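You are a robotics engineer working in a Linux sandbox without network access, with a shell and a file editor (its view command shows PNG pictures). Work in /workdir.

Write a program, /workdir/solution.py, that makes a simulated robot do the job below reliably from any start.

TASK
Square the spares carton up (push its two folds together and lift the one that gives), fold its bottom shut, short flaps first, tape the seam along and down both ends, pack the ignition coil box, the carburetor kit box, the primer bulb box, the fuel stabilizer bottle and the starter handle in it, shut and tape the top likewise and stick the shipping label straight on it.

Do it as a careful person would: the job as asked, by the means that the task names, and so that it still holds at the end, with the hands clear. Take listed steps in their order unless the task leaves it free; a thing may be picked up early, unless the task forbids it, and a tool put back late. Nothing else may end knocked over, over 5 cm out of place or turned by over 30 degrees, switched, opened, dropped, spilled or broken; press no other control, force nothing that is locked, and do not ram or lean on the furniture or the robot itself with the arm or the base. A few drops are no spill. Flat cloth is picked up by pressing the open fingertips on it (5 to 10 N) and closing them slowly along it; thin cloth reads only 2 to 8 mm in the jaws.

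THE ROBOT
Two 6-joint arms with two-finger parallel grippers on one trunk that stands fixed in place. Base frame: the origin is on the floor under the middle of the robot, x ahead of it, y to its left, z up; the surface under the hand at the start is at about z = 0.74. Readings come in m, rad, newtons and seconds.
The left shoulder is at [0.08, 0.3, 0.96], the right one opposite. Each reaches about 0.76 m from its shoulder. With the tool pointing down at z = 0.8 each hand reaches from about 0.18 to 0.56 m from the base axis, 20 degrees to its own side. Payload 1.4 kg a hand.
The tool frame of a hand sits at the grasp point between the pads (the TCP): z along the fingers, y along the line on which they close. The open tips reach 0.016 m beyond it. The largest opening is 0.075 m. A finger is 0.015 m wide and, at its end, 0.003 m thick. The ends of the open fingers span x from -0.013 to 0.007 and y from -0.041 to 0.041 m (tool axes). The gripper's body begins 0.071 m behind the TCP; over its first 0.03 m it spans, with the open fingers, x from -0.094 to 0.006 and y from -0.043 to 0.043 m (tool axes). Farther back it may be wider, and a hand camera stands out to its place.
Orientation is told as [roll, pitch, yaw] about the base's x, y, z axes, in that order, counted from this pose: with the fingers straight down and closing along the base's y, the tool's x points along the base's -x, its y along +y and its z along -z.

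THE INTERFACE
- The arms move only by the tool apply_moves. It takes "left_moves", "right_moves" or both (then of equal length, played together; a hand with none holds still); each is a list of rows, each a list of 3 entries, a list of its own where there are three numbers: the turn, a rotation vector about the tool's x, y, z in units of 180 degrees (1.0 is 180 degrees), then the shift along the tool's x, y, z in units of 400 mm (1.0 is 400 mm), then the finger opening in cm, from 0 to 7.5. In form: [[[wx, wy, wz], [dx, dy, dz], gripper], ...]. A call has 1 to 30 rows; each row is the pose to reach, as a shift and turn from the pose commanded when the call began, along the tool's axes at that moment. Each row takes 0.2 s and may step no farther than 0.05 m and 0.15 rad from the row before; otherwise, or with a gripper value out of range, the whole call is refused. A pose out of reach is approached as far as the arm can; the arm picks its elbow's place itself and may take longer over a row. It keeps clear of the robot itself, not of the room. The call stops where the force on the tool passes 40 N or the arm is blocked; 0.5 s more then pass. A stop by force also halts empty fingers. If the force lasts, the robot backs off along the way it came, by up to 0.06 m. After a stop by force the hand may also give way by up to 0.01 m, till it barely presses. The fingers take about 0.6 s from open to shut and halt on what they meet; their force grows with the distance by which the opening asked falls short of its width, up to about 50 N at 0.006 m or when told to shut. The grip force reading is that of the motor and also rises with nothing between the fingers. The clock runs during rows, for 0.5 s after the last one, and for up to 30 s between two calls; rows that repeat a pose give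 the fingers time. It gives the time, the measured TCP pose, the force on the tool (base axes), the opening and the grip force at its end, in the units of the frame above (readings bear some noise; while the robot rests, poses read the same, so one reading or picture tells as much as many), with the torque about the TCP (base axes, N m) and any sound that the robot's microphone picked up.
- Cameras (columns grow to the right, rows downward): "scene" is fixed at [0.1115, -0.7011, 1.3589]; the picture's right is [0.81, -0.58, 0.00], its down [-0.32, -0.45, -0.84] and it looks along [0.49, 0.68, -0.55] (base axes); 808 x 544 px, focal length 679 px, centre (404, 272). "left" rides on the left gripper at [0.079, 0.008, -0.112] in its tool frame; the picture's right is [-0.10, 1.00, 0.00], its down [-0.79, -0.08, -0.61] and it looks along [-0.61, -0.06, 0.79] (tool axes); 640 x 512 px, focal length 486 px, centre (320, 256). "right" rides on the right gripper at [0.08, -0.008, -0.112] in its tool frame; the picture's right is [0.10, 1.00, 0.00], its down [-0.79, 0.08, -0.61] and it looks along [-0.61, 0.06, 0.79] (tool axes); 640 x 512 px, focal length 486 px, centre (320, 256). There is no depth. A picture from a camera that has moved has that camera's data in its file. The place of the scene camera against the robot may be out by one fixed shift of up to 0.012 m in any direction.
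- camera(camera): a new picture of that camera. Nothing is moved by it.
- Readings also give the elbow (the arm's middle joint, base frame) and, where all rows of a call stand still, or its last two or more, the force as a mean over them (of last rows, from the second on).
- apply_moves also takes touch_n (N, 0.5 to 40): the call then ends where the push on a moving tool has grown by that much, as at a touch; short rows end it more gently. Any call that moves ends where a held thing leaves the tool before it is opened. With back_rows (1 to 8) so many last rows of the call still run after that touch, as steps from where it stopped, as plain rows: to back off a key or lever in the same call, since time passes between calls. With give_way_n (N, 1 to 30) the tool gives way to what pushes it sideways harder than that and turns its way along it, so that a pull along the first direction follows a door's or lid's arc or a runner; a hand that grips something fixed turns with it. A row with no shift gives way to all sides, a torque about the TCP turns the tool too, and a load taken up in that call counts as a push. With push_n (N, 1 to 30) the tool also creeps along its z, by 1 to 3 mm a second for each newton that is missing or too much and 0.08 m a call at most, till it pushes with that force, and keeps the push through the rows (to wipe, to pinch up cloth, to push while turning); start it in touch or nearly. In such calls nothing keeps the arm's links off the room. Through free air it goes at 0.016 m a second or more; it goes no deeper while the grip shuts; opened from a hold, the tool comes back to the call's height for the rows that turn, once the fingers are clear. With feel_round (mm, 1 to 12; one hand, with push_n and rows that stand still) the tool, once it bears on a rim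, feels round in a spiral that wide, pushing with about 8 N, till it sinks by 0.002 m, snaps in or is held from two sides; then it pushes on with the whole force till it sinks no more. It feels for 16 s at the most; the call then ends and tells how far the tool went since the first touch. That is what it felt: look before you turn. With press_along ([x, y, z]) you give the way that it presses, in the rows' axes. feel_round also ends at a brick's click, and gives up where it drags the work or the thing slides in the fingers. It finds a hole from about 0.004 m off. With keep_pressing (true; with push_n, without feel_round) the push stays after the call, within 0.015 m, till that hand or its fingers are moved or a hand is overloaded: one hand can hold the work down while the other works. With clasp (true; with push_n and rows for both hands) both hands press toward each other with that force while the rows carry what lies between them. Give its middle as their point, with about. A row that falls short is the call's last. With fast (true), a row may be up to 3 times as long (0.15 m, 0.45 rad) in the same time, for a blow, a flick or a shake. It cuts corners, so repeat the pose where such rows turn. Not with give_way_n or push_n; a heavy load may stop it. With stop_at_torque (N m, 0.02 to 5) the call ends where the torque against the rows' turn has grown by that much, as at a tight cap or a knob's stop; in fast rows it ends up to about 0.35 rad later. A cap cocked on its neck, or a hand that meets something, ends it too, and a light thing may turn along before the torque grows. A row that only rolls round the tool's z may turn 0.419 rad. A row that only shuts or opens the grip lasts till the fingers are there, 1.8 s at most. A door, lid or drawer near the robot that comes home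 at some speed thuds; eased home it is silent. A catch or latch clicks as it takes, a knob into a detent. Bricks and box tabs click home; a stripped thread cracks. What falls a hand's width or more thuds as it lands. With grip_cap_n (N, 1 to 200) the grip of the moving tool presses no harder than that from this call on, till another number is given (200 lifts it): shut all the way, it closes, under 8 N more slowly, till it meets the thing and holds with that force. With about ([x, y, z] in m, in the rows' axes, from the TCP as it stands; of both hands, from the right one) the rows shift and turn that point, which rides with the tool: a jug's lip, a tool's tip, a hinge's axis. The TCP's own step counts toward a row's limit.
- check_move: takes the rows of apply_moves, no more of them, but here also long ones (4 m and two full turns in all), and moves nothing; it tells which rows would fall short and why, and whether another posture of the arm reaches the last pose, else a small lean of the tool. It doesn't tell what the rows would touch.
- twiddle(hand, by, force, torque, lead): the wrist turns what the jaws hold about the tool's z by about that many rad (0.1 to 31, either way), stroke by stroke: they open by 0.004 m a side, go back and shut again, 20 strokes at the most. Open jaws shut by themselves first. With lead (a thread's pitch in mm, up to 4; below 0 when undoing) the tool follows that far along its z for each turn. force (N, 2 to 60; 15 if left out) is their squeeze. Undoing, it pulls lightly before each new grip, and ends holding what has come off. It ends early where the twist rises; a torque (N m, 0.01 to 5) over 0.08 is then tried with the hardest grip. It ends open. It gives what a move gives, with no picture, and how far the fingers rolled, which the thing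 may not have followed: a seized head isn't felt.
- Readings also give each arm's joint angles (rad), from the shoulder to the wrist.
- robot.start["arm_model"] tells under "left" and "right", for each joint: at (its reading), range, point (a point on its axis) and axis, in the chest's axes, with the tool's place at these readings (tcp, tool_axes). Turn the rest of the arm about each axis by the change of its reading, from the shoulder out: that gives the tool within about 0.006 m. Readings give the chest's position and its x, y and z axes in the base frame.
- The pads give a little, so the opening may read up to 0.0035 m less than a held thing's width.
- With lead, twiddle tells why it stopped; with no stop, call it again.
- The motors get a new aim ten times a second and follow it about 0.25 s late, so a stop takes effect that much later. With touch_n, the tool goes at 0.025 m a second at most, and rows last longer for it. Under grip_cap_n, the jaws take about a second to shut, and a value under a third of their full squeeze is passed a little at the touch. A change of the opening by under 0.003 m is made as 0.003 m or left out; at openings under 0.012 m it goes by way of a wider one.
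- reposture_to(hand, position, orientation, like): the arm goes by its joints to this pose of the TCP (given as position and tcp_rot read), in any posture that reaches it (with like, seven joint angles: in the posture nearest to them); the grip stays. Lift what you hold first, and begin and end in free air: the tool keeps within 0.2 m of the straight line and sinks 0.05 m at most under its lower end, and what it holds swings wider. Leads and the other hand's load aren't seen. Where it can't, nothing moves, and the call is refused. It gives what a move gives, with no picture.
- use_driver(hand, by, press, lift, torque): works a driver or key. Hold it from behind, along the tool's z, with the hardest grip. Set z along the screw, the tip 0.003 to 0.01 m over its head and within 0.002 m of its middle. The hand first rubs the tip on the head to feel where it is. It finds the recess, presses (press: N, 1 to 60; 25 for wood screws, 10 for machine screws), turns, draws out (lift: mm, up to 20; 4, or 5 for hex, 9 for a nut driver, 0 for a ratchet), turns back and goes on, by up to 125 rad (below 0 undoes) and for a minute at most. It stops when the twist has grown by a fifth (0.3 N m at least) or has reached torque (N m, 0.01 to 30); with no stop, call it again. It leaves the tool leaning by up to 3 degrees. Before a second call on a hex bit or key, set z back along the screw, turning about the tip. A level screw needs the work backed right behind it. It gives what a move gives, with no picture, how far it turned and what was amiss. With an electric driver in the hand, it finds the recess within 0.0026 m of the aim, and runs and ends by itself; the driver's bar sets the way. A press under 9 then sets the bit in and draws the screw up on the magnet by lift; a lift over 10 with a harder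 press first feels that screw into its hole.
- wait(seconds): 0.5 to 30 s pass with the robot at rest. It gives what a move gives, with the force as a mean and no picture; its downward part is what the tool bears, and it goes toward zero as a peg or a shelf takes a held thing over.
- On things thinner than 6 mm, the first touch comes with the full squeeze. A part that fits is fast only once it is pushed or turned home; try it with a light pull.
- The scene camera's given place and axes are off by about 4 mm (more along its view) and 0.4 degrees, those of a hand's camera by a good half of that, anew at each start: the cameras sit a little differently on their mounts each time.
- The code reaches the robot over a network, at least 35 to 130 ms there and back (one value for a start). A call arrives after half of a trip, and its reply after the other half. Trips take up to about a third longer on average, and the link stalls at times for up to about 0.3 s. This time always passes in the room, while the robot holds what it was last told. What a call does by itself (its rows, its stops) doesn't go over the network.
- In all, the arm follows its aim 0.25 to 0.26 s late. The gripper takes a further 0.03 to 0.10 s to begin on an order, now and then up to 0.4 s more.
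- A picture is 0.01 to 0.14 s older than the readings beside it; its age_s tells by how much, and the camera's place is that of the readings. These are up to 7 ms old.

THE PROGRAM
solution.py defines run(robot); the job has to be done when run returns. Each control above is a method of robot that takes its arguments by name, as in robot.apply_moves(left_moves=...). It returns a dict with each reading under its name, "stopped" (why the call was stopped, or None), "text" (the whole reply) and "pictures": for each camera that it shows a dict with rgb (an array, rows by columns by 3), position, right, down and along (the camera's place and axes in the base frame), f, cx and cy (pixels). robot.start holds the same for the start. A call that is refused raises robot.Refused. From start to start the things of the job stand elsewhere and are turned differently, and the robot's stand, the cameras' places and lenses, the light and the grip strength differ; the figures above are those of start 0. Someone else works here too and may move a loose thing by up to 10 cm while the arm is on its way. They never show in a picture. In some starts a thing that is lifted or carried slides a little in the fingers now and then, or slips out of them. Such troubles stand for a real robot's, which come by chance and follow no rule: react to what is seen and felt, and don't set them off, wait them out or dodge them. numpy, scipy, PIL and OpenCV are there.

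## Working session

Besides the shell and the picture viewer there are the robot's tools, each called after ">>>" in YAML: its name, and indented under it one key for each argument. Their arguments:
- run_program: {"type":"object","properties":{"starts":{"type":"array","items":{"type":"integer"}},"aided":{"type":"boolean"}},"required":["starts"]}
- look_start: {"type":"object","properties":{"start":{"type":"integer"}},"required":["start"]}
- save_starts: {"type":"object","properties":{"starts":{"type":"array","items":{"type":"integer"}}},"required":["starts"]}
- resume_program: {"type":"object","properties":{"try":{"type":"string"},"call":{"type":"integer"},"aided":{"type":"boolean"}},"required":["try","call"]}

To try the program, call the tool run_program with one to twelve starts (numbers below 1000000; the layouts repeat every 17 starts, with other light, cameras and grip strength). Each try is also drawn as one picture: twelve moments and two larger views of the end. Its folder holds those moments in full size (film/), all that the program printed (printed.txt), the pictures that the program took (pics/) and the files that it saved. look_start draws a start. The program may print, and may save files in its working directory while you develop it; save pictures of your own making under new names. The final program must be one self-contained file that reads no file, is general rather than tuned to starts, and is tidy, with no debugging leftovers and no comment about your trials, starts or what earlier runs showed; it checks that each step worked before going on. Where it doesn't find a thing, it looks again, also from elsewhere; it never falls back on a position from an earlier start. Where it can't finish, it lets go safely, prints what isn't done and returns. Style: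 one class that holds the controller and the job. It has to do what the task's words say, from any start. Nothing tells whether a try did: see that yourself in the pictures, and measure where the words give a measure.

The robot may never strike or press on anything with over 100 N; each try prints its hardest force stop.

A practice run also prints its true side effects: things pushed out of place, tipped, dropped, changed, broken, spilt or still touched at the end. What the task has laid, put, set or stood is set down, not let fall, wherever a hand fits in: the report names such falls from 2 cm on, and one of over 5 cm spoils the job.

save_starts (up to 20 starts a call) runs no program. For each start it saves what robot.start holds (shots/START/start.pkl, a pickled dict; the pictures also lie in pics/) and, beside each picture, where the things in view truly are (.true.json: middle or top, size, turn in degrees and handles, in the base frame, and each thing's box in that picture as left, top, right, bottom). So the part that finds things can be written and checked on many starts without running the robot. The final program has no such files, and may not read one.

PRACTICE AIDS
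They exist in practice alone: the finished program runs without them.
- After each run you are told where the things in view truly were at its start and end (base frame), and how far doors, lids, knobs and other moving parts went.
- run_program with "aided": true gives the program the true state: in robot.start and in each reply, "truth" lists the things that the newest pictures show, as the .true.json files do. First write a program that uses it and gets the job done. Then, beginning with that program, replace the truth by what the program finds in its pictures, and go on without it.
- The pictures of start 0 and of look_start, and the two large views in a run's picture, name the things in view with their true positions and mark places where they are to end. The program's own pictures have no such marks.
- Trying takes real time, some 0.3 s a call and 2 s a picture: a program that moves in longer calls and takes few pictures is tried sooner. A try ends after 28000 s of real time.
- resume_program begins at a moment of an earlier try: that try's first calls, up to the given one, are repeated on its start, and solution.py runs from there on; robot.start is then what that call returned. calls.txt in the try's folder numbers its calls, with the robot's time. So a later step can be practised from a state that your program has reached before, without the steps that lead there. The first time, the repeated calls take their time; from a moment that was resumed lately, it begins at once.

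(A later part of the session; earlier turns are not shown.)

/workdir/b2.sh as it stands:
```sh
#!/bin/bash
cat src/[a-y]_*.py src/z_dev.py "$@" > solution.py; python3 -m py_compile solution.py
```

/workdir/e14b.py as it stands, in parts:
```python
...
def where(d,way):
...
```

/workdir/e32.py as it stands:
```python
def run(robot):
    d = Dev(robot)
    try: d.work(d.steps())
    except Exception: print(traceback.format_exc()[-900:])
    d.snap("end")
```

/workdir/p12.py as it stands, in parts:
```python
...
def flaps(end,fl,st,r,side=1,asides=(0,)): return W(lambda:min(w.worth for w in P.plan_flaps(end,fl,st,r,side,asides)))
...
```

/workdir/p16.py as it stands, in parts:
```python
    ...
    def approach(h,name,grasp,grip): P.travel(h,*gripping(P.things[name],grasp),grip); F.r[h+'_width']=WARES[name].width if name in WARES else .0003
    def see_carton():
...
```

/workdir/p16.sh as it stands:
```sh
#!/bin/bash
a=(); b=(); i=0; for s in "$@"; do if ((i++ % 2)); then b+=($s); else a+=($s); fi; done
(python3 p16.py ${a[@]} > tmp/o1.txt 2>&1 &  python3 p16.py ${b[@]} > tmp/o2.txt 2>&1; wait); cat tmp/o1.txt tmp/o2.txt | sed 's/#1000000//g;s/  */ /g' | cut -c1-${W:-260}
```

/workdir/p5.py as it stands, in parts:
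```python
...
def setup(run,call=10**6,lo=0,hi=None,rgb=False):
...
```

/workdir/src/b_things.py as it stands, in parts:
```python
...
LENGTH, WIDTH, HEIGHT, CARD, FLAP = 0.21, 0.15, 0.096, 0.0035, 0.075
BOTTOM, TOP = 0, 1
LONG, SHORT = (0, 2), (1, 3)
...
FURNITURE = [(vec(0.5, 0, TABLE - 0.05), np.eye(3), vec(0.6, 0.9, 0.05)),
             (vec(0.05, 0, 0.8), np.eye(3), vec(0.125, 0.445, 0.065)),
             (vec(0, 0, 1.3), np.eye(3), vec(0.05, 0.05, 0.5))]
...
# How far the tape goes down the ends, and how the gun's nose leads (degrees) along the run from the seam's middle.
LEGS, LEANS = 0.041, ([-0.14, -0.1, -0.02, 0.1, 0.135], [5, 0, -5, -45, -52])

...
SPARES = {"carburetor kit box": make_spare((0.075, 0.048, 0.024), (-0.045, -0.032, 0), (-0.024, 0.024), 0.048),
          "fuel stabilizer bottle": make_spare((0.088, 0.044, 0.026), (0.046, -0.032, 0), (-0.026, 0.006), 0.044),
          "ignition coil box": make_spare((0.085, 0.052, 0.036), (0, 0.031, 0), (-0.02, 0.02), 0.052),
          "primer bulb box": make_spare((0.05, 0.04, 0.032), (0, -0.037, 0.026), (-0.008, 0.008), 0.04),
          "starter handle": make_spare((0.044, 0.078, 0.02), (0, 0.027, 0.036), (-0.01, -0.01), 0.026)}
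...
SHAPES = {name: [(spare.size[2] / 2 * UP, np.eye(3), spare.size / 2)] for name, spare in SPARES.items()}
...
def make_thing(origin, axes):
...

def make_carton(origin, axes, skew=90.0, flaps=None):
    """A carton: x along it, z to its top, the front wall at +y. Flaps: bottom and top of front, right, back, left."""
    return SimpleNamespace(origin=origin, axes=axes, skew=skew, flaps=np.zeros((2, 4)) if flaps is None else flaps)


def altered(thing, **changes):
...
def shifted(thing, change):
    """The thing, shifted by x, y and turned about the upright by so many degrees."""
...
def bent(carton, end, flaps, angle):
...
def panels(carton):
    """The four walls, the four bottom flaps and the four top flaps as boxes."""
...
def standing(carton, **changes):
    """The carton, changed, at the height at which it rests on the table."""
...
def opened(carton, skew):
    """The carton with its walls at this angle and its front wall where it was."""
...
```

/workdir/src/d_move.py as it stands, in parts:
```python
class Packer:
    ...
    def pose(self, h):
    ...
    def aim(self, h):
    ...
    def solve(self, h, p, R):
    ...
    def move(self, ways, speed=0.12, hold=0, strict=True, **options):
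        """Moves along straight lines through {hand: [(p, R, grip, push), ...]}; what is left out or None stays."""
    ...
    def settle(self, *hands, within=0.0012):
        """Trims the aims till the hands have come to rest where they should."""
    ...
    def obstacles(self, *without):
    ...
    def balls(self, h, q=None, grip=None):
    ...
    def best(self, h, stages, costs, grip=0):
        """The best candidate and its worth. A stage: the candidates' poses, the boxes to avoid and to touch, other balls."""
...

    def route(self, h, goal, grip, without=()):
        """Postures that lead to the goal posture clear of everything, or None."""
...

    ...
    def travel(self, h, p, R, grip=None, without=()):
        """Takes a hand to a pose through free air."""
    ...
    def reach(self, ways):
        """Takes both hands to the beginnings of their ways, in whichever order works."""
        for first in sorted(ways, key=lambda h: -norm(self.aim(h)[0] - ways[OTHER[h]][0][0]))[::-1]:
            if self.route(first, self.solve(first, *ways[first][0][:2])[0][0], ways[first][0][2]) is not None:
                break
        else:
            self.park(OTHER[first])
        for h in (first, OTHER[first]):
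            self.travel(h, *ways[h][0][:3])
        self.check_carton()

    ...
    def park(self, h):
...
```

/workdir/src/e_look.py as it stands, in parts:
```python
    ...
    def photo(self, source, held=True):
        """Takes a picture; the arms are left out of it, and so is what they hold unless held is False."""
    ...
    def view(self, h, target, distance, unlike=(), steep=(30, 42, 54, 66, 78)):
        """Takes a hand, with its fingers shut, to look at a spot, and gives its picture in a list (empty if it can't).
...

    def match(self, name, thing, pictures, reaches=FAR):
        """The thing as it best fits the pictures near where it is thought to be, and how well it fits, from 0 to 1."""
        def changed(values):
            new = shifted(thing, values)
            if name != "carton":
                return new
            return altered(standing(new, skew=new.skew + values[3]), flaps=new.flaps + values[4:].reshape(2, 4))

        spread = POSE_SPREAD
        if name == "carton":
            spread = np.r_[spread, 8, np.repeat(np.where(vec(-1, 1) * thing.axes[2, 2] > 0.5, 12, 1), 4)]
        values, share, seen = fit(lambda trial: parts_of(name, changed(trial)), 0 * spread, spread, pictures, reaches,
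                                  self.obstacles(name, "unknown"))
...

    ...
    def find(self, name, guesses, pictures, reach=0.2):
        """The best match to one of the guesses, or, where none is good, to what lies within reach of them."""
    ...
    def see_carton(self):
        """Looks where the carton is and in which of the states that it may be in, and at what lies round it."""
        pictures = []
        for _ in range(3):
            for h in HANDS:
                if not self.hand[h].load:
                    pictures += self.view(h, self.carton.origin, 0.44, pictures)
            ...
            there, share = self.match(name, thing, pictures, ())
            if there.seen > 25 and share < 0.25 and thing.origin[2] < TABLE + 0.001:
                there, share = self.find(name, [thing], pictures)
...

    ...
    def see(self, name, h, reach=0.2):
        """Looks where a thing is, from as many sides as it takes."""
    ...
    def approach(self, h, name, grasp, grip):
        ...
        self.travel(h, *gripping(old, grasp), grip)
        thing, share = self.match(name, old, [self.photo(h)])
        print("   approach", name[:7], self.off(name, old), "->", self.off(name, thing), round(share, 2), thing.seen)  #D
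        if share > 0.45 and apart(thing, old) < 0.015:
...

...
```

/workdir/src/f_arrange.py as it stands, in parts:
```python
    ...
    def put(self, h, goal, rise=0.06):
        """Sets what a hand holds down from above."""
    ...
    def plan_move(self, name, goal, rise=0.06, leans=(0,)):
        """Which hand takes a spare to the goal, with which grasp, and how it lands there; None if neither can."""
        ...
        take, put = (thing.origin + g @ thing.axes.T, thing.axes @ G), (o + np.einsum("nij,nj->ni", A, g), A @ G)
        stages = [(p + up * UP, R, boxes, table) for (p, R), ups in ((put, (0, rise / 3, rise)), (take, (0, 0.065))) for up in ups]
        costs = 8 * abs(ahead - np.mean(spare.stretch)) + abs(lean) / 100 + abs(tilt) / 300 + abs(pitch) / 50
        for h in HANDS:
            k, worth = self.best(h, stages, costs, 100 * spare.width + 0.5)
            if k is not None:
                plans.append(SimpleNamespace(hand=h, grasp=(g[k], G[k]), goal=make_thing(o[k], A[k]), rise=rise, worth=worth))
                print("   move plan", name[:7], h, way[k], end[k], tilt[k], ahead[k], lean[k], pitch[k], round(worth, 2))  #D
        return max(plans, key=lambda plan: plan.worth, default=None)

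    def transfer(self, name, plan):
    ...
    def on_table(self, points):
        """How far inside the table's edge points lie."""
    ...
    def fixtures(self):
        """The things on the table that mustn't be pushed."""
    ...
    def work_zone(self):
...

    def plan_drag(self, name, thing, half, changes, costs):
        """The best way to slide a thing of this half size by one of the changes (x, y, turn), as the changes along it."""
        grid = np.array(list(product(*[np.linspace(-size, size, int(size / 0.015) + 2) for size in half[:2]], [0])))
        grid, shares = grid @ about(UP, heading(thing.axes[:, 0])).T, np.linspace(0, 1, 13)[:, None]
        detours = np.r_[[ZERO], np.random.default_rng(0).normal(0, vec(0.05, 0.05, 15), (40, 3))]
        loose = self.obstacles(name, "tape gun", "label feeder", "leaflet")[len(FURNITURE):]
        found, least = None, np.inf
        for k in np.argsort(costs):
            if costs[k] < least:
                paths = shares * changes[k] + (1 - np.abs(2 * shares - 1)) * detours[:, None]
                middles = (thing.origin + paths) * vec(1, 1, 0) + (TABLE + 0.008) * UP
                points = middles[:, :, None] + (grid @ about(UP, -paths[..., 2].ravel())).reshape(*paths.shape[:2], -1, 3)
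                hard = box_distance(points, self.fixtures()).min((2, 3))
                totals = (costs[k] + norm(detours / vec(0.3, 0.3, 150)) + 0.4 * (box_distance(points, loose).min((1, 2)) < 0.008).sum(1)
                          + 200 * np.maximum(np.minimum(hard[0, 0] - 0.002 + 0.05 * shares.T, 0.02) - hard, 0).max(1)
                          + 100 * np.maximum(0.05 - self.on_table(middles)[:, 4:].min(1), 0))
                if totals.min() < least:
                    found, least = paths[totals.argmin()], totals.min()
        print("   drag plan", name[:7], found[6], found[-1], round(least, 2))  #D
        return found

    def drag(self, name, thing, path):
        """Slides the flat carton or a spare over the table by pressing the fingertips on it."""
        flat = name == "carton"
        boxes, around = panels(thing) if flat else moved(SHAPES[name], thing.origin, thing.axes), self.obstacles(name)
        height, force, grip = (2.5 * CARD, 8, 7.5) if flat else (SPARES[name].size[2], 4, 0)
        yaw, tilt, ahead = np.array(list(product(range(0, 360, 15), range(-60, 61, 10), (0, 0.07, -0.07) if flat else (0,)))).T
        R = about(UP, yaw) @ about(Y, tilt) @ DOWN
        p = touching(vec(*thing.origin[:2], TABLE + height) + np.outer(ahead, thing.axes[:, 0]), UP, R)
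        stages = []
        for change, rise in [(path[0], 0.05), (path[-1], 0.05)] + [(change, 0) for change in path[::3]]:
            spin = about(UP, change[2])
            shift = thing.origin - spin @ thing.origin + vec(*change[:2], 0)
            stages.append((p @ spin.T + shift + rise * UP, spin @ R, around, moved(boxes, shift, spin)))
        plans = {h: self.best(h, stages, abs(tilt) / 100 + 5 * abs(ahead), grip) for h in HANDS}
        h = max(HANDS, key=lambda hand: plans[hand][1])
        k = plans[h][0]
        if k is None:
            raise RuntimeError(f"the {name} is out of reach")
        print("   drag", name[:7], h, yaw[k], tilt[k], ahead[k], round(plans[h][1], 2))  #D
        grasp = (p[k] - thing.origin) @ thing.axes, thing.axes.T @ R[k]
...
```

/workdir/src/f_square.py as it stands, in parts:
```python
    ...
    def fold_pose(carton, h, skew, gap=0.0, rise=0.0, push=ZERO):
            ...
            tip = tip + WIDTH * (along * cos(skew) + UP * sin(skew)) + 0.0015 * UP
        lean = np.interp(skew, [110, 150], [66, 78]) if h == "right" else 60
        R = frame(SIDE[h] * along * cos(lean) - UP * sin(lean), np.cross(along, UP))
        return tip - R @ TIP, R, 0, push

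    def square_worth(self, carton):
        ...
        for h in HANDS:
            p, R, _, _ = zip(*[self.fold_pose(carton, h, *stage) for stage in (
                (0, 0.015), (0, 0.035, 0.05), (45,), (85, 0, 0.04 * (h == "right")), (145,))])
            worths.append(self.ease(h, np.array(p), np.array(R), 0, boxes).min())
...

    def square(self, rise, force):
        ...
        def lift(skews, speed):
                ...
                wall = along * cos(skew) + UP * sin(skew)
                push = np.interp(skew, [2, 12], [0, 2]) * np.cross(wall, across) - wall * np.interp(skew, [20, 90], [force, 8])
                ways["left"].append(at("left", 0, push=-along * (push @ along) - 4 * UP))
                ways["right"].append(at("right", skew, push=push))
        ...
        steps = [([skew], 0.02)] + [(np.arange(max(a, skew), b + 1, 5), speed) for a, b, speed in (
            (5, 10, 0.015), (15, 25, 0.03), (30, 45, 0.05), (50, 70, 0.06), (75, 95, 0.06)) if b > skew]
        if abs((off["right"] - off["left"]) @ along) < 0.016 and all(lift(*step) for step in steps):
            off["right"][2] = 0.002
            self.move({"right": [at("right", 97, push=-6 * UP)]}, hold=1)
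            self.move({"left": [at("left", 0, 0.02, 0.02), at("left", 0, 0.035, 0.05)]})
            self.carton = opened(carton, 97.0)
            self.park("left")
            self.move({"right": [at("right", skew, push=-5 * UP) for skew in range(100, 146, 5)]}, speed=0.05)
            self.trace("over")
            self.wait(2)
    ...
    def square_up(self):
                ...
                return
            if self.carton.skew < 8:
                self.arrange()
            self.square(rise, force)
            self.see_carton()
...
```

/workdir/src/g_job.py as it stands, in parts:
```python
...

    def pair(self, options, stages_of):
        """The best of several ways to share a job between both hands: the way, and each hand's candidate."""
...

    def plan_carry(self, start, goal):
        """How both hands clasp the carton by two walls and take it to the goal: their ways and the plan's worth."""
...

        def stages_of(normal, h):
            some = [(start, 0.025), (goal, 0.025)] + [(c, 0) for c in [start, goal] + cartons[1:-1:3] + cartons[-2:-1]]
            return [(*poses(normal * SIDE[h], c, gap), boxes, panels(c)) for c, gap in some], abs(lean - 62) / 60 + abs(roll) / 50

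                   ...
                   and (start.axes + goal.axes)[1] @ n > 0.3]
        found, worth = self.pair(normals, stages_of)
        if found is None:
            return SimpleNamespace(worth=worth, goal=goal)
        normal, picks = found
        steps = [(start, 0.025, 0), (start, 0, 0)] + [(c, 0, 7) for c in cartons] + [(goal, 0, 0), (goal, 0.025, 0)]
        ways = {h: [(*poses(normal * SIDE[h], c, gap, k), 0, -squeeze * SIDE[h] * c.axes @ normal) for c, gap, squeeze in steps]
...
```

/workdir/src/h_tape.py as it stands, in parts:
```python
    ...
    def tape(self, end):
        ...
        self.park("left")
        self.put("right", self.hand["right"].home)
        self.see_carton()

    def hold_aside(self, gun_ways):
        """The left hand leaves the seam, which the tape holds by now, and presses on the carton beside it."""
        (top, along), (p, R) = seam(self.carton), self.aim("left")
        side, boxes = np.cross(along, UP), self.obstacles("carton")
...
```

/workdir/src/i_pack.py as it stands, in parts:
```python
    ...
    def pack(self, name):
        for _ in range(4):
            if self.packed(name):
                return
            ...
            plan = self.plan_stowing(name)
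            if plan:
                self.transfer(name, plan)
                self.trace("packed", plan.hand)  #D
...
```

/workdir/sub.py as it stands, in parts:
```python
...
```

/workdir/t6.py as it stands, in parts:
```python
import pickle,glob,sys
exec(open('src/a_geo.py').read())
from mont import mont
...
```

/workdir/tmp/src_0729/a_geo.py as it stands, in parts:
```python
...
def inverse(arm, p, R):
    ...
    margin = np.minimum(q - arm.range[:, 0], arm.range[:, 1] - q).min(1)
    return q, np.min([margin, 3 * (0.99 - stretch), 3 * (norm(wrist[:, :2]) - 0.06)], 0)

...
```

View /workdir/v/a.png

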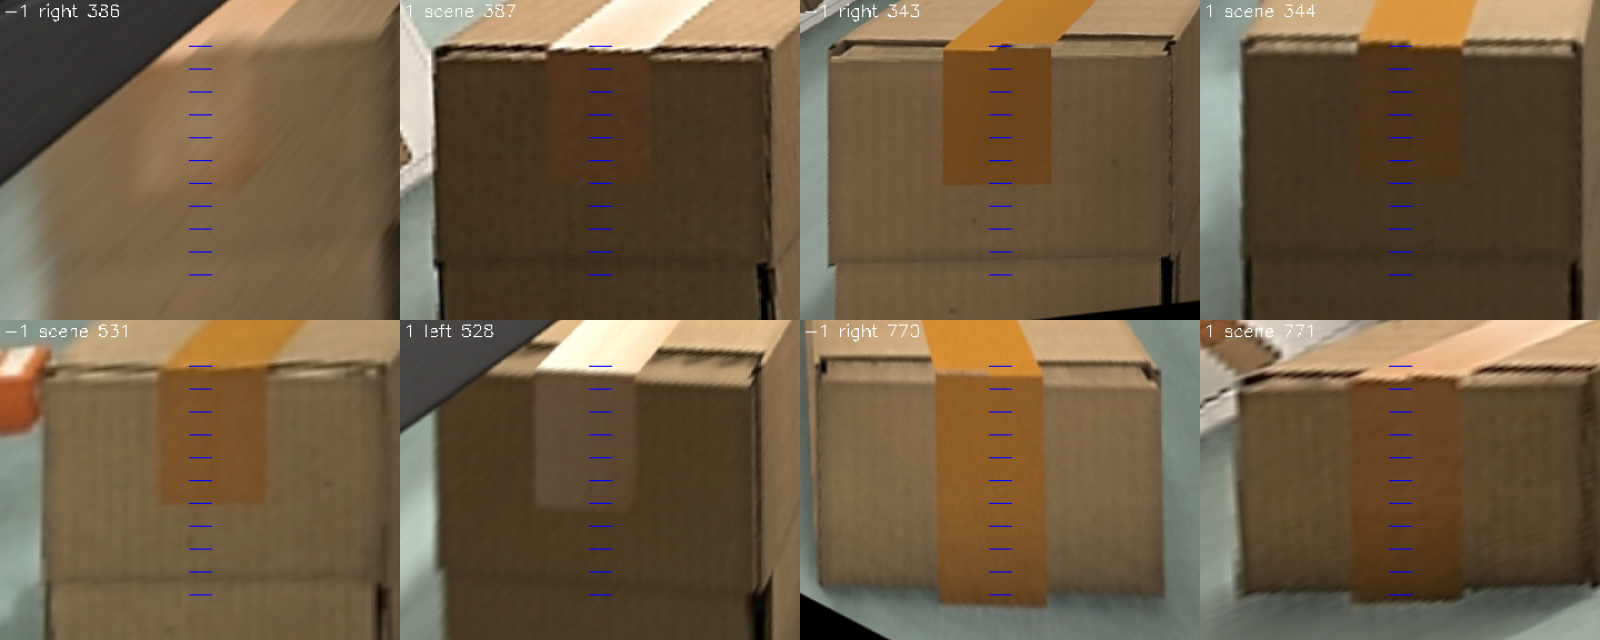

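```bash
cd /workdir
cat > p19.py <<'E'
from plot import *
for call in (723,726,728,729,730,731):
    P,pics=setup('072_start13',call,hi=-1)
    h='left'; p,R=P.aim(h); print(call,p,R[:,2],P.hand[h].q,[round(float(P.solve(h,p+z*UP,R)[1][0]),2) for z in (0,.02,.05)])
print(P.arm[h].range.T)
E
python3 p19.py; sed -n 720,733p runs/072_start13/calls.txt | cut -c1-150
```

```text
723 [0.6027 0.3139 0.8283] [ 0.2173 -0.605  -0.766 ] [-0.1549  1.1891  0.6285  1.1671  0.8876 -1.325 ] [0.19, 0.1, -0.08]
726 [0.6062 0.3185 0.7633] [ 0.1749 -0.6185 -0.766 ] [-0.1638  1.3851  0.4914  1.1721  0.8778 -1.4254] [0.06, 0.03, -0.07]
728 [0.6062 0.3185 0.7633] [ 0.1749 -0.6185 -0.766 ] [-0.1638  1.3851  0.4914  1.1721  0.8778 -1.4254] [0.06, 0.03, -0.07]
729 [0.6062 0.3185 0.7633] [ 0.1749 -0.6185 -0.766 ] [-0.1638  1.3851  0.4914  1.1721  0.8778 -1.4254] [0.06, 0.03, -0.07]
730 [0.6062 0.3185 0.7633] [ 0.1749 -0.6186 -0.766 ] [-0.1638  1.385   0.4915  1.172   0.8778 -1.4254] [0.06, 0.03, -0.06]
731 [0.6062 0.3185 0.7733] [ 0.1749 -0.6186 -0.766 ] [-0.1637  1.3771  0.4679  1.2035  0.8778 -1.4253] [0.05, 0.0, -0.1]
[[-2.5831 -1.5359  0.0349 -1.5359  0.0349 -2.0595]
 [ 3.0194  2.0595  3.0543  1.5359  3.1067  2.0595]]
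720 1190.2 s camera
721 1191.5 s apply_moves
722 1194.3 s apply_moves
723 1194.4 s camera
724 1195.8 s apply_moves
725 1196.8 s apply_moves
726 1198.2 s apply_moves
727 1199.3 s apply_moves
728 1200.3 s apply_moves
729 1201.3 s apply_moves
730 1204.9 s apply_moves
731 1206.0 s apply_moves
732 1206.1 s camera
733 1207.8 s apply_moves
```

```bash
cd /workdir; cp -r src tmp/src_072; cat > ed.py <<'E'
from sub import sub
import re
sub('a_geo.py','3 * (0.99 - stretch)','1.2 * (0.99 - stretch)')
sub('b_things.py','LEGS, LEANS = 0.041','LEGS, LEANS = 0.031')
sub('b_things.py','''flaps=np.zeros((2, 4)) if flaps is None else flaps)''','''flaps=np.zeros((2, 4)), taped=())''')
sub('b_things.py','def make_carton(origin, axes, skew=90.0, flaps=None):','def make_carton(origin, axes, skew=90.0):')
# ---- match with height
sub('e_look.py','''    def match(self, name, thing, pictures, reaches=FAR):
        """The thing as it best fits the pictures near where it is thought to be, and how well it fits, from 0 to 1."""
        def changed(values):
            new = shifted(thing, values)
            if name != "carton":
                return new
            return altered(standing(new, skew=new.skew + values[3]), flaps=new.flaps + values[4:].reshape(2, 4))

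        spread = POSE_SPREAD
        if name == "carton":
            spread = np.r_[spread, 8, np.repeat(np.where(vec(-1, 1) * thing.axes[2, 2] > 0.5, 12, 1), 4)]
''','''    def match(self, name, thing, pictures, reaches=FAR, spread=(*POSE_SPREAD, 1e-5)):
        """The thing as it best fits the pictures near where it is thought to be, and how well it fits, from 0 to 1.

        The spread tells how far off its x, y, turn and height may be."""
        def changed(values):
            new = shifted(thing, values)
            if name != "carton":
                return altered(new, origin=new.origin + values[3] * UP)
            return altered(standing(new, skew=new.skew + values[3]), flaps=new.flaps + values[4:].reshape(2, 4))

        if name == "carton":
            loose = [1e-3 if end in thing.taped else 12 if (2 * end - 1) * thing.axes[2, 2] > 0.5 else 1 for end in (BOTTOM, TOP)]
            spread = (*POSE_SPREAD, 1 if thing.taped else 8, *np.repeat(loose, 4))
        spread = np.array(spread)
''')
sub('e_look.py','''and thing.origin[2] < TABLE + 0.001:''','''and not self.packed(name):''')
sub('e_look.py','''        thing, share = self.match(name, old, [self.photo(h)])''','''        thing, share = self.match(name, old, [self.photo(h)], spread=(0.008, 0.008, 8, 0.006))''')
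sub('e_look.py','''self.off(name, thing), round(share, 2), thing.seen)  #D''','''self.off(name, thing), "dz %.0f" % (1e3 * (thing.origin[2] - TABLE)), round(share, 2), thing.seen)  #D''')
sub('e_look.py','''        pictures = []
        for distance in (0.3, 0.42, 0.5):
            pictures += self.view(h, self.things[name].origin, distance, pictures) + [self.photo("scene")]
            thing, share = self.find(name, [self.things[name]], pictures, reach if distance < 0.5 else 0.7)''','''        pictures, guess = [], altered(self.things[name], origin=vec(*self.things[name].origin[:2], TABLE))
        for distance in (0.3, 0.42, 0.5):
            pictures += self.view(h, guess.origin, distance, pictures) + [self.photo("scene")]
            thing, share = self.find(name, [guess], pictures, reach if distance < 0.5 else 0.7)''')
# ---- plan_move: slack in reach
sub('f_arrange.py','''        stages = [(p + up * UP, R, boxes, table) for (p, R), ups in ((put, (0, rise / 3, rise)), (take, (0, 0.065))) for up in ups]
        costs = 8 * abs(ahead - np.mean(spare.stretch)) + abs(lean) / 100 + abs(tilt) / 300 + abs(pitch) / 50
        for h in HANDS:
''','''        costs = 8 * abs(ahead - np.mean(spare.stretch)) + abs(lean) / 100 + abs(tilt) / 300 + abs(pitch) / 50
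        for h in HANDS:
            slack = 0.01 * level(heading(thing.origin - COLUMN * vec(1, SIDE[h], 1)))
            stages = [(p + shift, R, boxes, table) for (p, R), shifts in (
                (put, (ZERO, rise / 3 * UP, rise * UP)), (take, (ZERO, 0.065 * UP + slack))) for shift in shifts]
''')
s=open('src/f_arrange.py').read()
a=s.index('    def plan_drag(')
s=s[:a]+'''    def plan_drag(self, name, thing, half, changes, costs):
        """The best way to slide a thing of this half size by one of the changes (x, y, turn), as the changes along it."""
        grid = np.array(list(product(*[np.linspace(-size, size, int(size / 0.015) + 2) for size in half[:2]], [0])))
        grid, shares = grid @ about(UP, heading(thing.axes[:, 0])).T, np.linspace(0, 1, 13)[:, None]
        detours = np.r_[[ZERO], np.random.default_rng(0).normal(0, vec(0.05, 0.05, 15 * changes[:, 2].any()), (40, 3))]
        loose = self.obstacles(name, "tape gun", "label feeder", "leaflet")[len(FURNITURE):]
        found, least = None, np.inf
        for k in np.argsort(costs):
            if costs[k] < least:
                paths = shares * changes[k] + (1 - np.abs(2 * shares - 1)) * detours[:, None]
                middles = (thing.origin + paths) * vec(1, 1, 0) + (TABLE + 0.008) * UP
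                points = middles[:, :, None] + (grid @ about(UP, -paths[..., 2].ravel())).reshape(*paths.shape[:2], -1, 3)
                hard = box_distance(points, self.fixtures()).min((2, 3))
                totals = (costs[k] + norm(detours / vec(0.3, 0.3, 150)) + 0.4 * (box_distance(points, loose).min((1, 2)) < 0.008).sum(1)
                          + 200 * np.maximum(np.minimum(hard[0, 0] - 0.002 + 0.05 * shares.T, 0.02) - hard, 0).max(1)
                          + 100 * np.maximum(0.05 - self.on_table(middles)[:, 4:].min(1), 0))
                if totals.min() < least:
                    found, least = paths[totals.argmin()], totals.min()
        print("   drag plan", name[:7], found[6], found[-1], round(least, 2))  #D
        return found

    def plan_press(self, name, thing, path, options):
        """The tool poses in which the hands press on a thing along its path, or None. An option is {hand: spot from its middle}."""
        flat, boxes = name == "carton", self.obstacles(name)
        body = panels(thing) if flat else moved(SHAPES[name], thing.origin, thing.axes)
        top, turns = vec(*thing.origin[:2], TABLE + (2.5 * CARD if flat else SPARES[name].size[2])), self.turns[self.turns[:, 2, 2] < -0.4]

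        def poses(spot, change, R, rise=0.0):
            return touching(top + vec(*change[:2], rise) + about(UP, change[2]) @ spot, UP, R), R

        def stages_of(option, h):
            stages = []
            for change, rise in [(path[0], 0.05), (path[-1], 0.05)] + [(change, 0) for change in path[::3]]:
                spin = about(UP, change[2])
                stages.append((*poses(option[h], change, turns, rise), boxes, moved(body, top - spin @ top + vec(*change[:2], 0), spin)))
            return stages, 1 + turns[:, 2, 2]

        found, worth = self.share(options, stages_of)
        print("   press", name[:7], found and {h: turns[k][:, 2].round(1) for h, k in found[1].items()}, round(worth, 2))  #D
        return found and {h: [poses(found[0][h], change, turns[k]) for change in path] for h, k in found[1].items()}

    def drag(self, ways, rise):
        """Slides a thing over the table by pressing the fingertips on it; tells whether they have stayed on it."""
        self.move({h: [(way[0][0] + 0.01 * UP, way[0][1])] for h, way in ways.items()}, speed=0.06)
        self.settle(*ways, within=0.002)
        self.move({h: [way[0], (None, None, None, -7 * UP)] for h, way in ways.items()}, speed=0.04, hold=2)
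        self.rep(*ways)  #D
        self.move({h: [(*b, None, 7 * (0.3 * unit(b[0] - a[0]) - UP)) for a, b in zip(way, way[1:])] for h, way in ways.items()},
                  speed=0.05, hold=1, strict=False)
        self.rep(*ways)  #D
        stayed = all(self.pose(h)[0][2] > way[-1][0][2] - 0.014 for h, way in ways.items())
        self.move({h: [(*self.pose(h), None, ZERO), (self.pose(h)[0] + rise * UP,)] for h in ways}, speed=0.06)
        return stayed

    def drag_spare(self, name, path):
        old = self.things[name]
        ways = self.plan_press(name, old, path, [{h: -0.004 * unit(path[1])} for h in HANDS])
        if not ways:
            raise RuntimeError(f"the {name} is out of reach")
        (h, way), = ways.items()
        self.park(OTHER[h])
        self.approach(h, name, ((way[0][0] + 0.05 * UP - old.origin) @ old.axes, old.axes.T @ way[0][1]), 0)
        stayed = self.drag({h: [(p + self.things[name].origin - old.origin, R) for p, R in way]}, 0.05)
        self.things[name] = shifted(old, path[-1 if stayed else 2])
        self.see(name, h)

    def free_spots(self, name, near, zone):
        """Handy places for a spare outside the zone, the best first: the place, its bearing from the arm and its cost."""
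        side, reach, bearing = np.array(list(product((1, -1), np.arange(0.26, 0.57, 0.05), range(-60, 91, 7)))).T
        spots = np.c_[COLUMN[0] + reach * cos(bearing), side * (COLUMN[1] + reach * sin(bearing)), np.full(len(side), TABLE)]
        room = np.minimum(box_distance(spots, self.obstacles(name)[1:]).min(1), self.on_table(spots) + 0.015)
        costs = (norm(spots - near) + 10 * np.maximum(0.09 - room, 0) + 3 * np.maximum(abs(reach - 0.37) - 0.06, 0)
                 + (box_distance(spots, zone).min(1) < 0.055) + 0.3 * (side < 0) + (norm(spots - near) < 0.03))
        free = [k for k in np.argsort(costs) if room[k] > 0.06]
        if not free:
            raise RuntimeError(f"there is no room for the {name}")
        return spots[free], (side * bearing)[free], costs[free]

    def bring(self, name, zone):
        """Moves a spare to a handy place outside the zone: carries it where it can be gripped, else drags it."""
        thing = self.things[name]
        spots, bearings, costs = self.free_spots(name, thing.origin, zone)
        for (spot, bearing), twist in product(zip(spots[:8], bearings) if self.plan_move(name, thing) else [], (0, 45, -45)):
            plan = self.plan_move(name, make_thing(spot, about(UP, bearing + twist)))
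            if plan and plan.worth > 0:
                return self.transfer(name, plan)
        return self.drag_spare(name, self.plan_drag(name, thing, SPARES[name].size / 2, (spots - thing.origin) * vec(1, 1, 0), 3 * costs))

    def plan_sliding(self, carton, patience):
        """The path on which the flat carton goes to where both hands get at its folds, and the hands' ways."""
        goals = np.array([(*carton.origin[:2], heading(carton.axes[:, 0])),
                          *product(np.arange(0.33, 0.46, 0.03), np.arange(-0.06, 0.13, 0.03), range(-125, -54, 10))])
        changes, costs = wrap(goals - goals[0]), np.abs(wrap(goals - vec(0.38, 0, -85))) @ vec(10, 6, 0.02)
        worths = [self.square_worth(shifted(carton, change)) for change in changes]
        path = self.plan_drag("carton", carton, FLAT, changes, costs - (norm(changes) == 0) / patience + np.interp(worths, (-3, 0, 0.6), (30, 2, 0)))
        if not path.any():
            return path, None
        ways = self.plan_press("carton", carton, path, [
            {h: 0.09 * SIDE[h] * level(90 + twist - path[-1][2] / 2) for h in HANDS} for twist in (0, 25, -25)])
        if not ways:
            path = self.plan_drag("carton", carton, FLAT, changes[1:] * vec(1, 1, 0), costs[1:])
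            ways = self.plan_press("carton", carton, path, [{h: ZERO} for h in HANDS])
        if not ways:
            raise RuntimeError("the flat carton is out of reach")
        return path, ways

    def arrange(self):
        """Clears the work place of spares, and slides the flat carton there."""
        slides = 0
        for _ in range(12):
            flat = opened(self.carton, 2.0)
            path, ways = self.plan_sliding(flat, 1 / (1 + slides))
            zone = [(c.origin, about(UP, heading(c.axes[:, 0])), FLAT + 0.01) for c in (shifted(flat, change) for change in path)]
            origin, axes, _ = zone[-1]
            zone = zone[2:] * bool(ways) + [(origin - 0.025 * axes[:, 0], axes, FLAT + vec(0.03, 0.01, 0)),
                                            (origin - FLAT[0] * axes[:, 0], axes, vec(0.1, 0.07, 1))] + self.work_zone()
            astray = [name for name in SPARES if box_distance(
                self.things[name].origin + SPARES[name].balls[:, :3] @ self.things[name].axes.T, zone).min() < SPARES[name].size[2] / 2]
            print("   astray", astray)  #D
            if astray:
                self.bring(min(astray, key=lambda name: norm(self.things[name].origin - COLUMN)), zone)
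            elif ways:
                rise, slides = 0.05 + WIDTH * sin(self.carton.skew), slides + 1
                self.reach({h: [(way[0][0] + rise * UP, way[0][1], 0)] for h, way in ways.items()})
                self.drag(ways, rise)
                self.carton, self.maybe = shifted(self.carton, path[-1]), [shifted(flat, path[-1]), self.carton]
                self.see_carton()
            else:
                return
        raise RuntimeError("the work place couldn't be cleared")
'''
open('src/f_arrange.py','w').write(s)
sub('b_things.py','''BOTTOM, TOP = 0, 1''','''FLAT = vec((LENGTH + WIDTH) / 2 + CARD, HEIGHT / 2 + FLAP, 1)
BOTTOM, TOP = 0, 1''')
# pair -> share (one or two hands)
s=open('src/g_job.py').read()
a,b=s.index('    def pair('),s.index('    def plan_carry(')
s=s[:a]+s[b:]
s=s.replace('''        found, worth = self.pair(normals, stages_of)''','''        found, worth = self.share([{h: SIDE[h] * normal for h in HANDS} for normal in normals], stages_of)''')
s=s.replace('''        def stages_of(normal, h):''','''        def stages_of(option, h):''').replace('''poses(normal * SIDE[h], c, gap), boxes''','''poses(option[h], c, gap), boxes''')
s=s.replace('''        normal, picks = found
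''','''        normal, picks = found[0]["left"], found[1]
''')
open('src/g_job.py','w').write(s)
sub('d_move.py','''    def route(self, h, goal, grip, without=()):''','''    def share(self, options, stages_of):
        """The best of several options {hand: its part in a job}, with each hand's candidate, and its worth."""
        found, worth = None, -np.inf
        for option in options:
            (own, first, a), *rest = sorted((*self.best(h, *stages_of(option, h))[::-1], h) for h in option)[::1]
            found, worth = found, worth
        return found, worth

    def route(self, h, goal, grip, without=()):''')
s=open('src/d_move.py').read()
a,b=s.index('    def share('),s.index('    def route(')
s=s[:a]+'''    def share(self, options, stages_of):
        """The best of several options {hand: its part in a job}, with each hand's candidate, and its worth."""
        found, worth = None, -np.inf
        for option in options:
            alone = {h: self.best(h, *stages_of(option, h)) for h in option}
            first = min(option, key=lambda h: alone[h][1])
            picks, least = {first: alone[first][0]}, alone[first][1]
            if least > worth and OTHER[first] in option:
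                k, (stages, costs) = picks[first], stages_of(option, OTHER[first])
                others = [self.balls(first, self.solve(first, p[k], R[k])[0], 0) for p, R, *_ in stages_of(option, first)[0]]
                picks[OTHER[first]], second = self.best(OTHER[first], [(*s, other) for s, other in zip(stages, others)], costs)
                least = min(least, second)
            if least > worth:
                found, worth = (option, picks), least
        return found, worth

'''+s[b:]
open('src/d_move.py','w').write(s)
sub('d_move.py','''        """Takes both hands to the beginnings of their ways, in whichever order works."""
        for first in sorted(ways, key=lambda h: -norm(self.aim(h)[0] - ways[OTHER[h]][0][0]))[::-1]:
            if self.route(first, self.solve(first, *ways[first][0][:2])[0][0], ways[first][0][2]) is not None:
                break
        else:
            self.park(OTHER[first])
        for h in (first, OTHER[first]):
            self.travel(h, *ways[h][0][:3])
''','''        """Takes the hands to the beginnings of their ways on the carton, in whichever order works."""
        for first in sorted(ways, key=lambda h: norm(self.aim(OTHER[h])[0] - ways[h][0][0]), reverse=True):
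            if len(ways) > 1 and self.route(first, self.solve(first, *ways[first][0][:2])[0][0], ways[first][0][2]) is not None:
                break
        else:
            self.park(OTHER[first])
        for h in sorted(ways, key=lambda h: h != first):
            self.travel(h, *ways[h][0][:3])
''')
# ---- squaring
sub('f_square.py','''        lean = np.interp(skew, [110, 150], [66, 78]) if h == "right" else 60
''','''        lean = np.interp(skew, [110, 150], [66, 78]) if h == "right" else np.interp(skew, [45, 95], [60, 50])
''')
sub('f_square.py','''            p, R, _, _ = zip(*[self.fold_pose(carton, h, *stage) for stage in (
                (0, 0.015), (0, 0.035, 0.05), (45,), (85, 0, 0.04 * (h == "right")), (145,))])''','''            p, R, _, _ = zip(*[self.fold_pose(carton, h, *stage) for stage in (
                (0, 0.015), (0, 0.035, 0.05), (45,), (85, 0, 0.04 * (h == "right")), (145, 0.02 * SIDE[h]))])''')
sub('f_square.py','''np.interp(skew, [20, 90], [force, 8])
                ways["left"].append(at("left", 0, push=''','''np.interp(skew, [20, 70, 100], [force, 10, 14])
                ways["left"].append(at("left", skew, push=''')
sub('f_square.py','''(75, 95, 0.06))''','''(75, 100, 0.05))''')
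sub('f_square.py','''            self.move({"right": [at("right", 97, push=-6 * UP)]}, hold=1)
            self.move({"left": [at("left", 0, 0.02, 0.02), at("left", 0, 0.035, 0.05)]})
            self.carton = opened(carton, 97.0)
            self.park("left")
            self.move({"right": [at("right", skew, push=-5 * UP) for skew in range(100, 146, 5)]}, speed=0.05)
''','''            self.move({"right": [at("right", 103, push=-14 * UP)]}, speed=0.05, hold=1)
            self.trace("handover")  #D
            self.move({"left": [at("left", 100, 0.02, 0.018), at("left", 100, 0.045, 0.05)]})
            self.carton = opened(carton, 103.0)
            self.park("left")
            self.trace("alone")  #D
            self.move({"right": [at("right", skew, push=-UP * np.interp(skew, [103, 130], [14, 5])) for skew in range(105, 146, 5)]},
                      speed=0.05)
''')
sub('f_square.py','''            if self.carton.skew < 8:
                self.arrange()
''','''            self.arrange()
''')
sub('h_tape.py','''        self.put("right", self.hand["right"].home)
        self.see_carton()
''','''        self.put("right", self.hand["right"].home)
        self.see_carton()
        if self.carton.flaps[end, LONG].min() < 78:
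            raise RuntimeError("the tape doesn't hold the flaps down")
        self.carton = altered(bent(self.carton, end, range(4), 90), taped=(*self.carton.taped, end))
''')
sub('z_dev.py','''            for h in HANDS:
                if not hasattr(s.hand[h], "grasp")''','''            for c in [s.carton, s.across, s.slanted, *s.maybe]:
                if c and not hasattr(c, "taped"): c.taped = ()
            for h in HANDS:
                if not hasattr(s.hand[h], "grasp")''')
E
python3 ed.py; grep -n "make_carton(" src/*.py | cut -c1-150; cat p16.py fake.py | head -90
```

```text
src/b_things.py:82:def make_carton(origin, axes, skew=90.0):
src/b_things.py:145:    return standing(make_carton(vec(x, y, 0), about(UP, bearing) @ about(X, -90), 2.0))
src/f_arrange.py:98:        places = [standing(make_carton(vec(x, y, 0), about(UP, 90)))
src/z_dev.py:72:        c = altered(s.carton) if s.carton else make_carton(ZERO, np.eye(3), 2.); c.flaps = c.flaps.copy(); names = {"spares carton": 0
# offline: whole job on the kinematic stand-in from the surveyed state, with ideal seeing
from plot import *
import p5,fake
for s in map(int,sys.argv[1:]):
    P=layout(s); P.table=pickle.load(open(f'tmp/table{s}.pkl','rb')); log=[]; p5.print=lambda *a:log.append(' '.join(map(str,a))); t=time.time()
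    F=fake.Fake(vars(p5),s); P.robot=F; P.reading=F.start; P._fake=True; P.failures=0; P.maybe=[]
    for h in HANDS: P.arm[h].error=np.zeros(15); P.resync(h)
    p5.FLEX=0*FLEX; p5.STIFFNESS=1e3*STIFFNESS; p5.FRICTION=1e-3*FRICTION
    def approach(h,name,grasp,grip): P.travel(h,*gripping(P.things[name],grasp),grip); F.r[h+'_width']=WARES[name].width if name in WARES else .0003
    def see_carton():
        for h in HANDS:
            if not P.hand[h].load: P.view(h,P.carton.origin,.44)
    P.approach=approach; P.see_carton=see_carton
    P.check_carton=P.settle=P.rep=P.see=P.see_held=P.trace=P.snap=P.photo=P.save=lambda *a,**k:0
    P.felt=lambda h:P.hand[h].push
    sq=P.square
    def square(*a):
        c=P.carton; sq(*a); P.carton=opened(c,87.)
    P.square=square
    w=F.wait; F.wait=lambda seconds:dict(w(seconds),text='snap')
    P.choose_places(); P.work(P.steps()[1:])
    open(f'tmp/fake{s}.txt','w').write('\n'.join(log))
    print(s,'t',P.reading['t'],'cpu %.0f'%(time.time()-t),*[l for l in log if l.startswith(('Trouble','Not','    at'))][:5])
"""kinematic stand-in for the robot, to check plans offline"""
import pickle,sys,numpy as np
class Fake:
    class Refused(Exception): pass
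    def __init__(s,G,start=3,q=None,truth=None):
        s.G=G; s.start=pickle.load(open(f'/workdir/shots/{start}/start.pkl','rb')); s.r=dict(s.start); s.truth=truth
        s.arm={h:G['make_arm'](s.start['arm_model'][h],np.array(s.start['chest position']),np.array(s.start['chest axes'])) for h in G['HANDS']}
        s.cmd={h:(np.array(s.r[h+'_position']),G['Rotation'].from_euler('xyz',s.r[h+'_tcp_rot']).as_matrix()@G['DOWN']) for h in s.arm}
        for h,c in (q or {}).items(): s.put(h,*c)
        s.start=dict(s.r,truth=truth); s.rows=0
    def put(s,h,p,R):
        G=s.G; s.cmd[h]=(p,R); q,m=G['inverse'](s.arm[h],p,R)
        s.r[h+'_position']=p; s.r[h+'_tcp_rot']=G['Rotation'].from_matrix(R@G['DOWN']).as_euler('xyz'); s.r[h+'_joint angles']=np.insert(q[0],2,0)
    def apply_moves(s,**kw):
        G=s.G
        for h in s.arm:
            if h+'_moves' in kw:
                rows=kw[h+'_moves']; assert len(rows)<=30; p0,R0=s.cmd[h]; n=len(rows)
                for w,d,g in rows:
                    p,R=p0+R0@np.array(d)*.4,R0@G['turn'](np.array(w)*np.pi)
                    assert np.linalg.norm(p-s.cmd[h][0])<.05 and np.linalg.norm(G['rotvec_of'](R.T@s.cmd[h][1]))<.15
                    s.put(h,p,R)
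        return s.wait(.2*n+.5)
    def wait(s,seconds): s.r['t']=round(s.r['t']+seconds,1); return dict(s.r,stopped=None,text='',truth=s.truth)
    def camera(s,camera): return dict(pictures={camera:s.start['pictures'][camera]},truth=s.truth)
```

```bash
cd /workdir; sed -i 's/P.failures=0; P.maybe=\[\]/P.failures=0; P.maybe=[]; P.tints={}/' p16.py; time ./p16.sh 0 1 2 3 4 5 6 7 8 9 10 11 12 13 14 16
```

```text
0 t 812.3 cpu 28
2 t 833.2 cpu 30
4 t 845.0 cpu 25
6 t 869.2 cpu 29
8 t 848.5 cpu 27
10 t 845.1 cpu 31
12 t 855.0 cpu 32
14 t 873.2 cpu 27
1 t 866.9 cpu 29
3 t 872.8 cpu 31
5 t 885.5 cpu 32
7 t 848.1 cpu 29
9 t 859.8 cpu 24
11 t 828.7 cpu 26
13 t 875.6 cpu 31
16 t 811.9 cpu 21
real	3m49.936s
user	7m24.930s
sys	0m3.414s
```

```bash
cd /workdir; for s in 0 1 2 3 4 5 6 7 8 9 10 11 12 13 14 16; do echo "$s: $(grep -E "places|press|drag plan|MARK squ|MARK pack|move plan" tmp/fake$s.txt | awk '/move plan/{m++; w=$NF} /places/{printf "%s ", $0} /press/{printf "P(%s %s) ",$2,$NF} /MARK squ/{printf "| "} /MARK pack/{printf "%s ",w}' | sed 's/0.863//g;s/  */ /g;s/9999*/9/')" | cut -c1-200; done; ./b2.sh e32.py
```

```text
0:  places [0.39 0.02 ] [0.43 0.02 ] 149.97 P(carton 1.28) P(carton 1.29) | 0.6 0.84 0.4 0.88 0.5 
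1:  places [0.39 0. ] [ 0.43 -0.02 ] 149.97 P(carton 1.3) P(carton 1.3) P(carton 1.3) | 0.6 P(fuel 1.28) 0.84 P(ignitio 1.2) 0.45 0.88 1.17 
2:  places [0.39 0. ] [ 0.43 -0.02 ] 149.97 P(carton 1.3) P(carton 1.3) P(carton 1.3) P(carton 1.3) | 0.6 0.63 0.45 0.88 1.17 
3:  places [0.39 0. ] [ 0.43 -0.02 ] 149.97 P(carton 1.3) P(carton 1.3) P(carton 1.3) | -0.09 0.84 0.4 0.88 1.17 
4:  places [0.39 0. ] [ 0.43 -0.02 ] 149.97 P(carton 1.3) P(carton 1.3) P(carton 1.3) | -0.48 0.84 0.36 0.88 1.17 
5:  places [0.39 0. ] [ 0.43 -0.02 ] 149.97 P(carton 1.3) P(carton 1.3) P(carton 1.3) P(ignitio 1.15) P(carton 1.3) | 0.6 0.76 P(ignitio 1.27) 0.45 0.85 1.17 
6:  places [0.39 0. ] [ 0.42 -0.02 ] 149.97 P(carton 1.29) P(carton 1.29) | 0.6 0.73 0.45 0.88 1.17 
7:  places [0.39 0. ] [0.43 0. ] 149.97 P(carton 1.3) P(carton 1.3) P(carton 1.3) | P(carbure 1.23) 0.6 0.73 0.45 0.83 1.17 
8:  places [0.39 0. ] [ 0.43 -0.02 ] 149.97 P(carton 1.3) P(carton 1.3) P(carton 1.3) P(ignitio 1.2) P(carton 1.3) | 0.6 0.76 P(ignitio 1.26) 0.45 0.88 1.03 
9:  places [0.39 0. ] [ 0.43 -0.02 ] 149.97 P(carton 1.3) | 0.47 P(fuel 1.01) 0.84 P(ignitio 1.06) 0.45 P(primer 1.07) 0.88 1.17 
10:  places [0.39 0. ] [ 0.43 -0.02 ] 149.97 P(carton 1.3) P(carton 1.3) P(carton 1.3) P(carton 1.3) P(carton 1.3) | 0.47 0.73 0.4 0.88 1.17 
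11:  places [0.39 0. ] [ 0.43 -0.02 ] 149.97 P(carton 1.3) P(carton 1.3) P(carton 1.3) | 0.6 0.73 0.41 0.88 0.58 
12:  places [0.39 0. ] [ 0.42 -0.02 ] 149.97 P(carton 1.29) P(carton 1.29) P(carton 1.3) | 0.6 0.73 0.45 0.17 1.17 
13:  places [0.39 0. ] [ 0.43 -0.02 ] 149.97 P(carton 1.29) P(carton 1.3) P(carton 1.3) | 0.6 0.45 0.45 P(primer 1.2) 0.88 1.17 
14:  places [0.39 0. ] [ 0.43 -0.02 ] 149.97 P(carton 1.3) P(carton 1.3) P(carton 1.3) P(ignitio 1.26) P(carton 1.3) | -0.09 0.84 P(ignitio 1.28) 0.45 P(primer 1.21) 0.88 1.17 
16:  places [0.39 0. ] [ 0.43 -0.02 ] 149.97 | 0.6 0.73 0.45 0.88 1.17 
```

```bash
cd /workdir; cat > ed.py <<'E'
from sub import sub
sub('i_pack.py','''        for _ in range(4):
            if self.packed(name):''','''        for tries in range(4):
            if self.packed(name):''')
sub('i_pack.py','''            if plan:
                self.transfer''','''            if plan and (plan.worth > 0.3 or tries):
                self.transfer''')
E
python3 ed.py; ./b2.sh e32.py; ./p16.sh 3 4
```

```text
3 t 872.8 cpu 31
4 t 857.1 cpu 26
```

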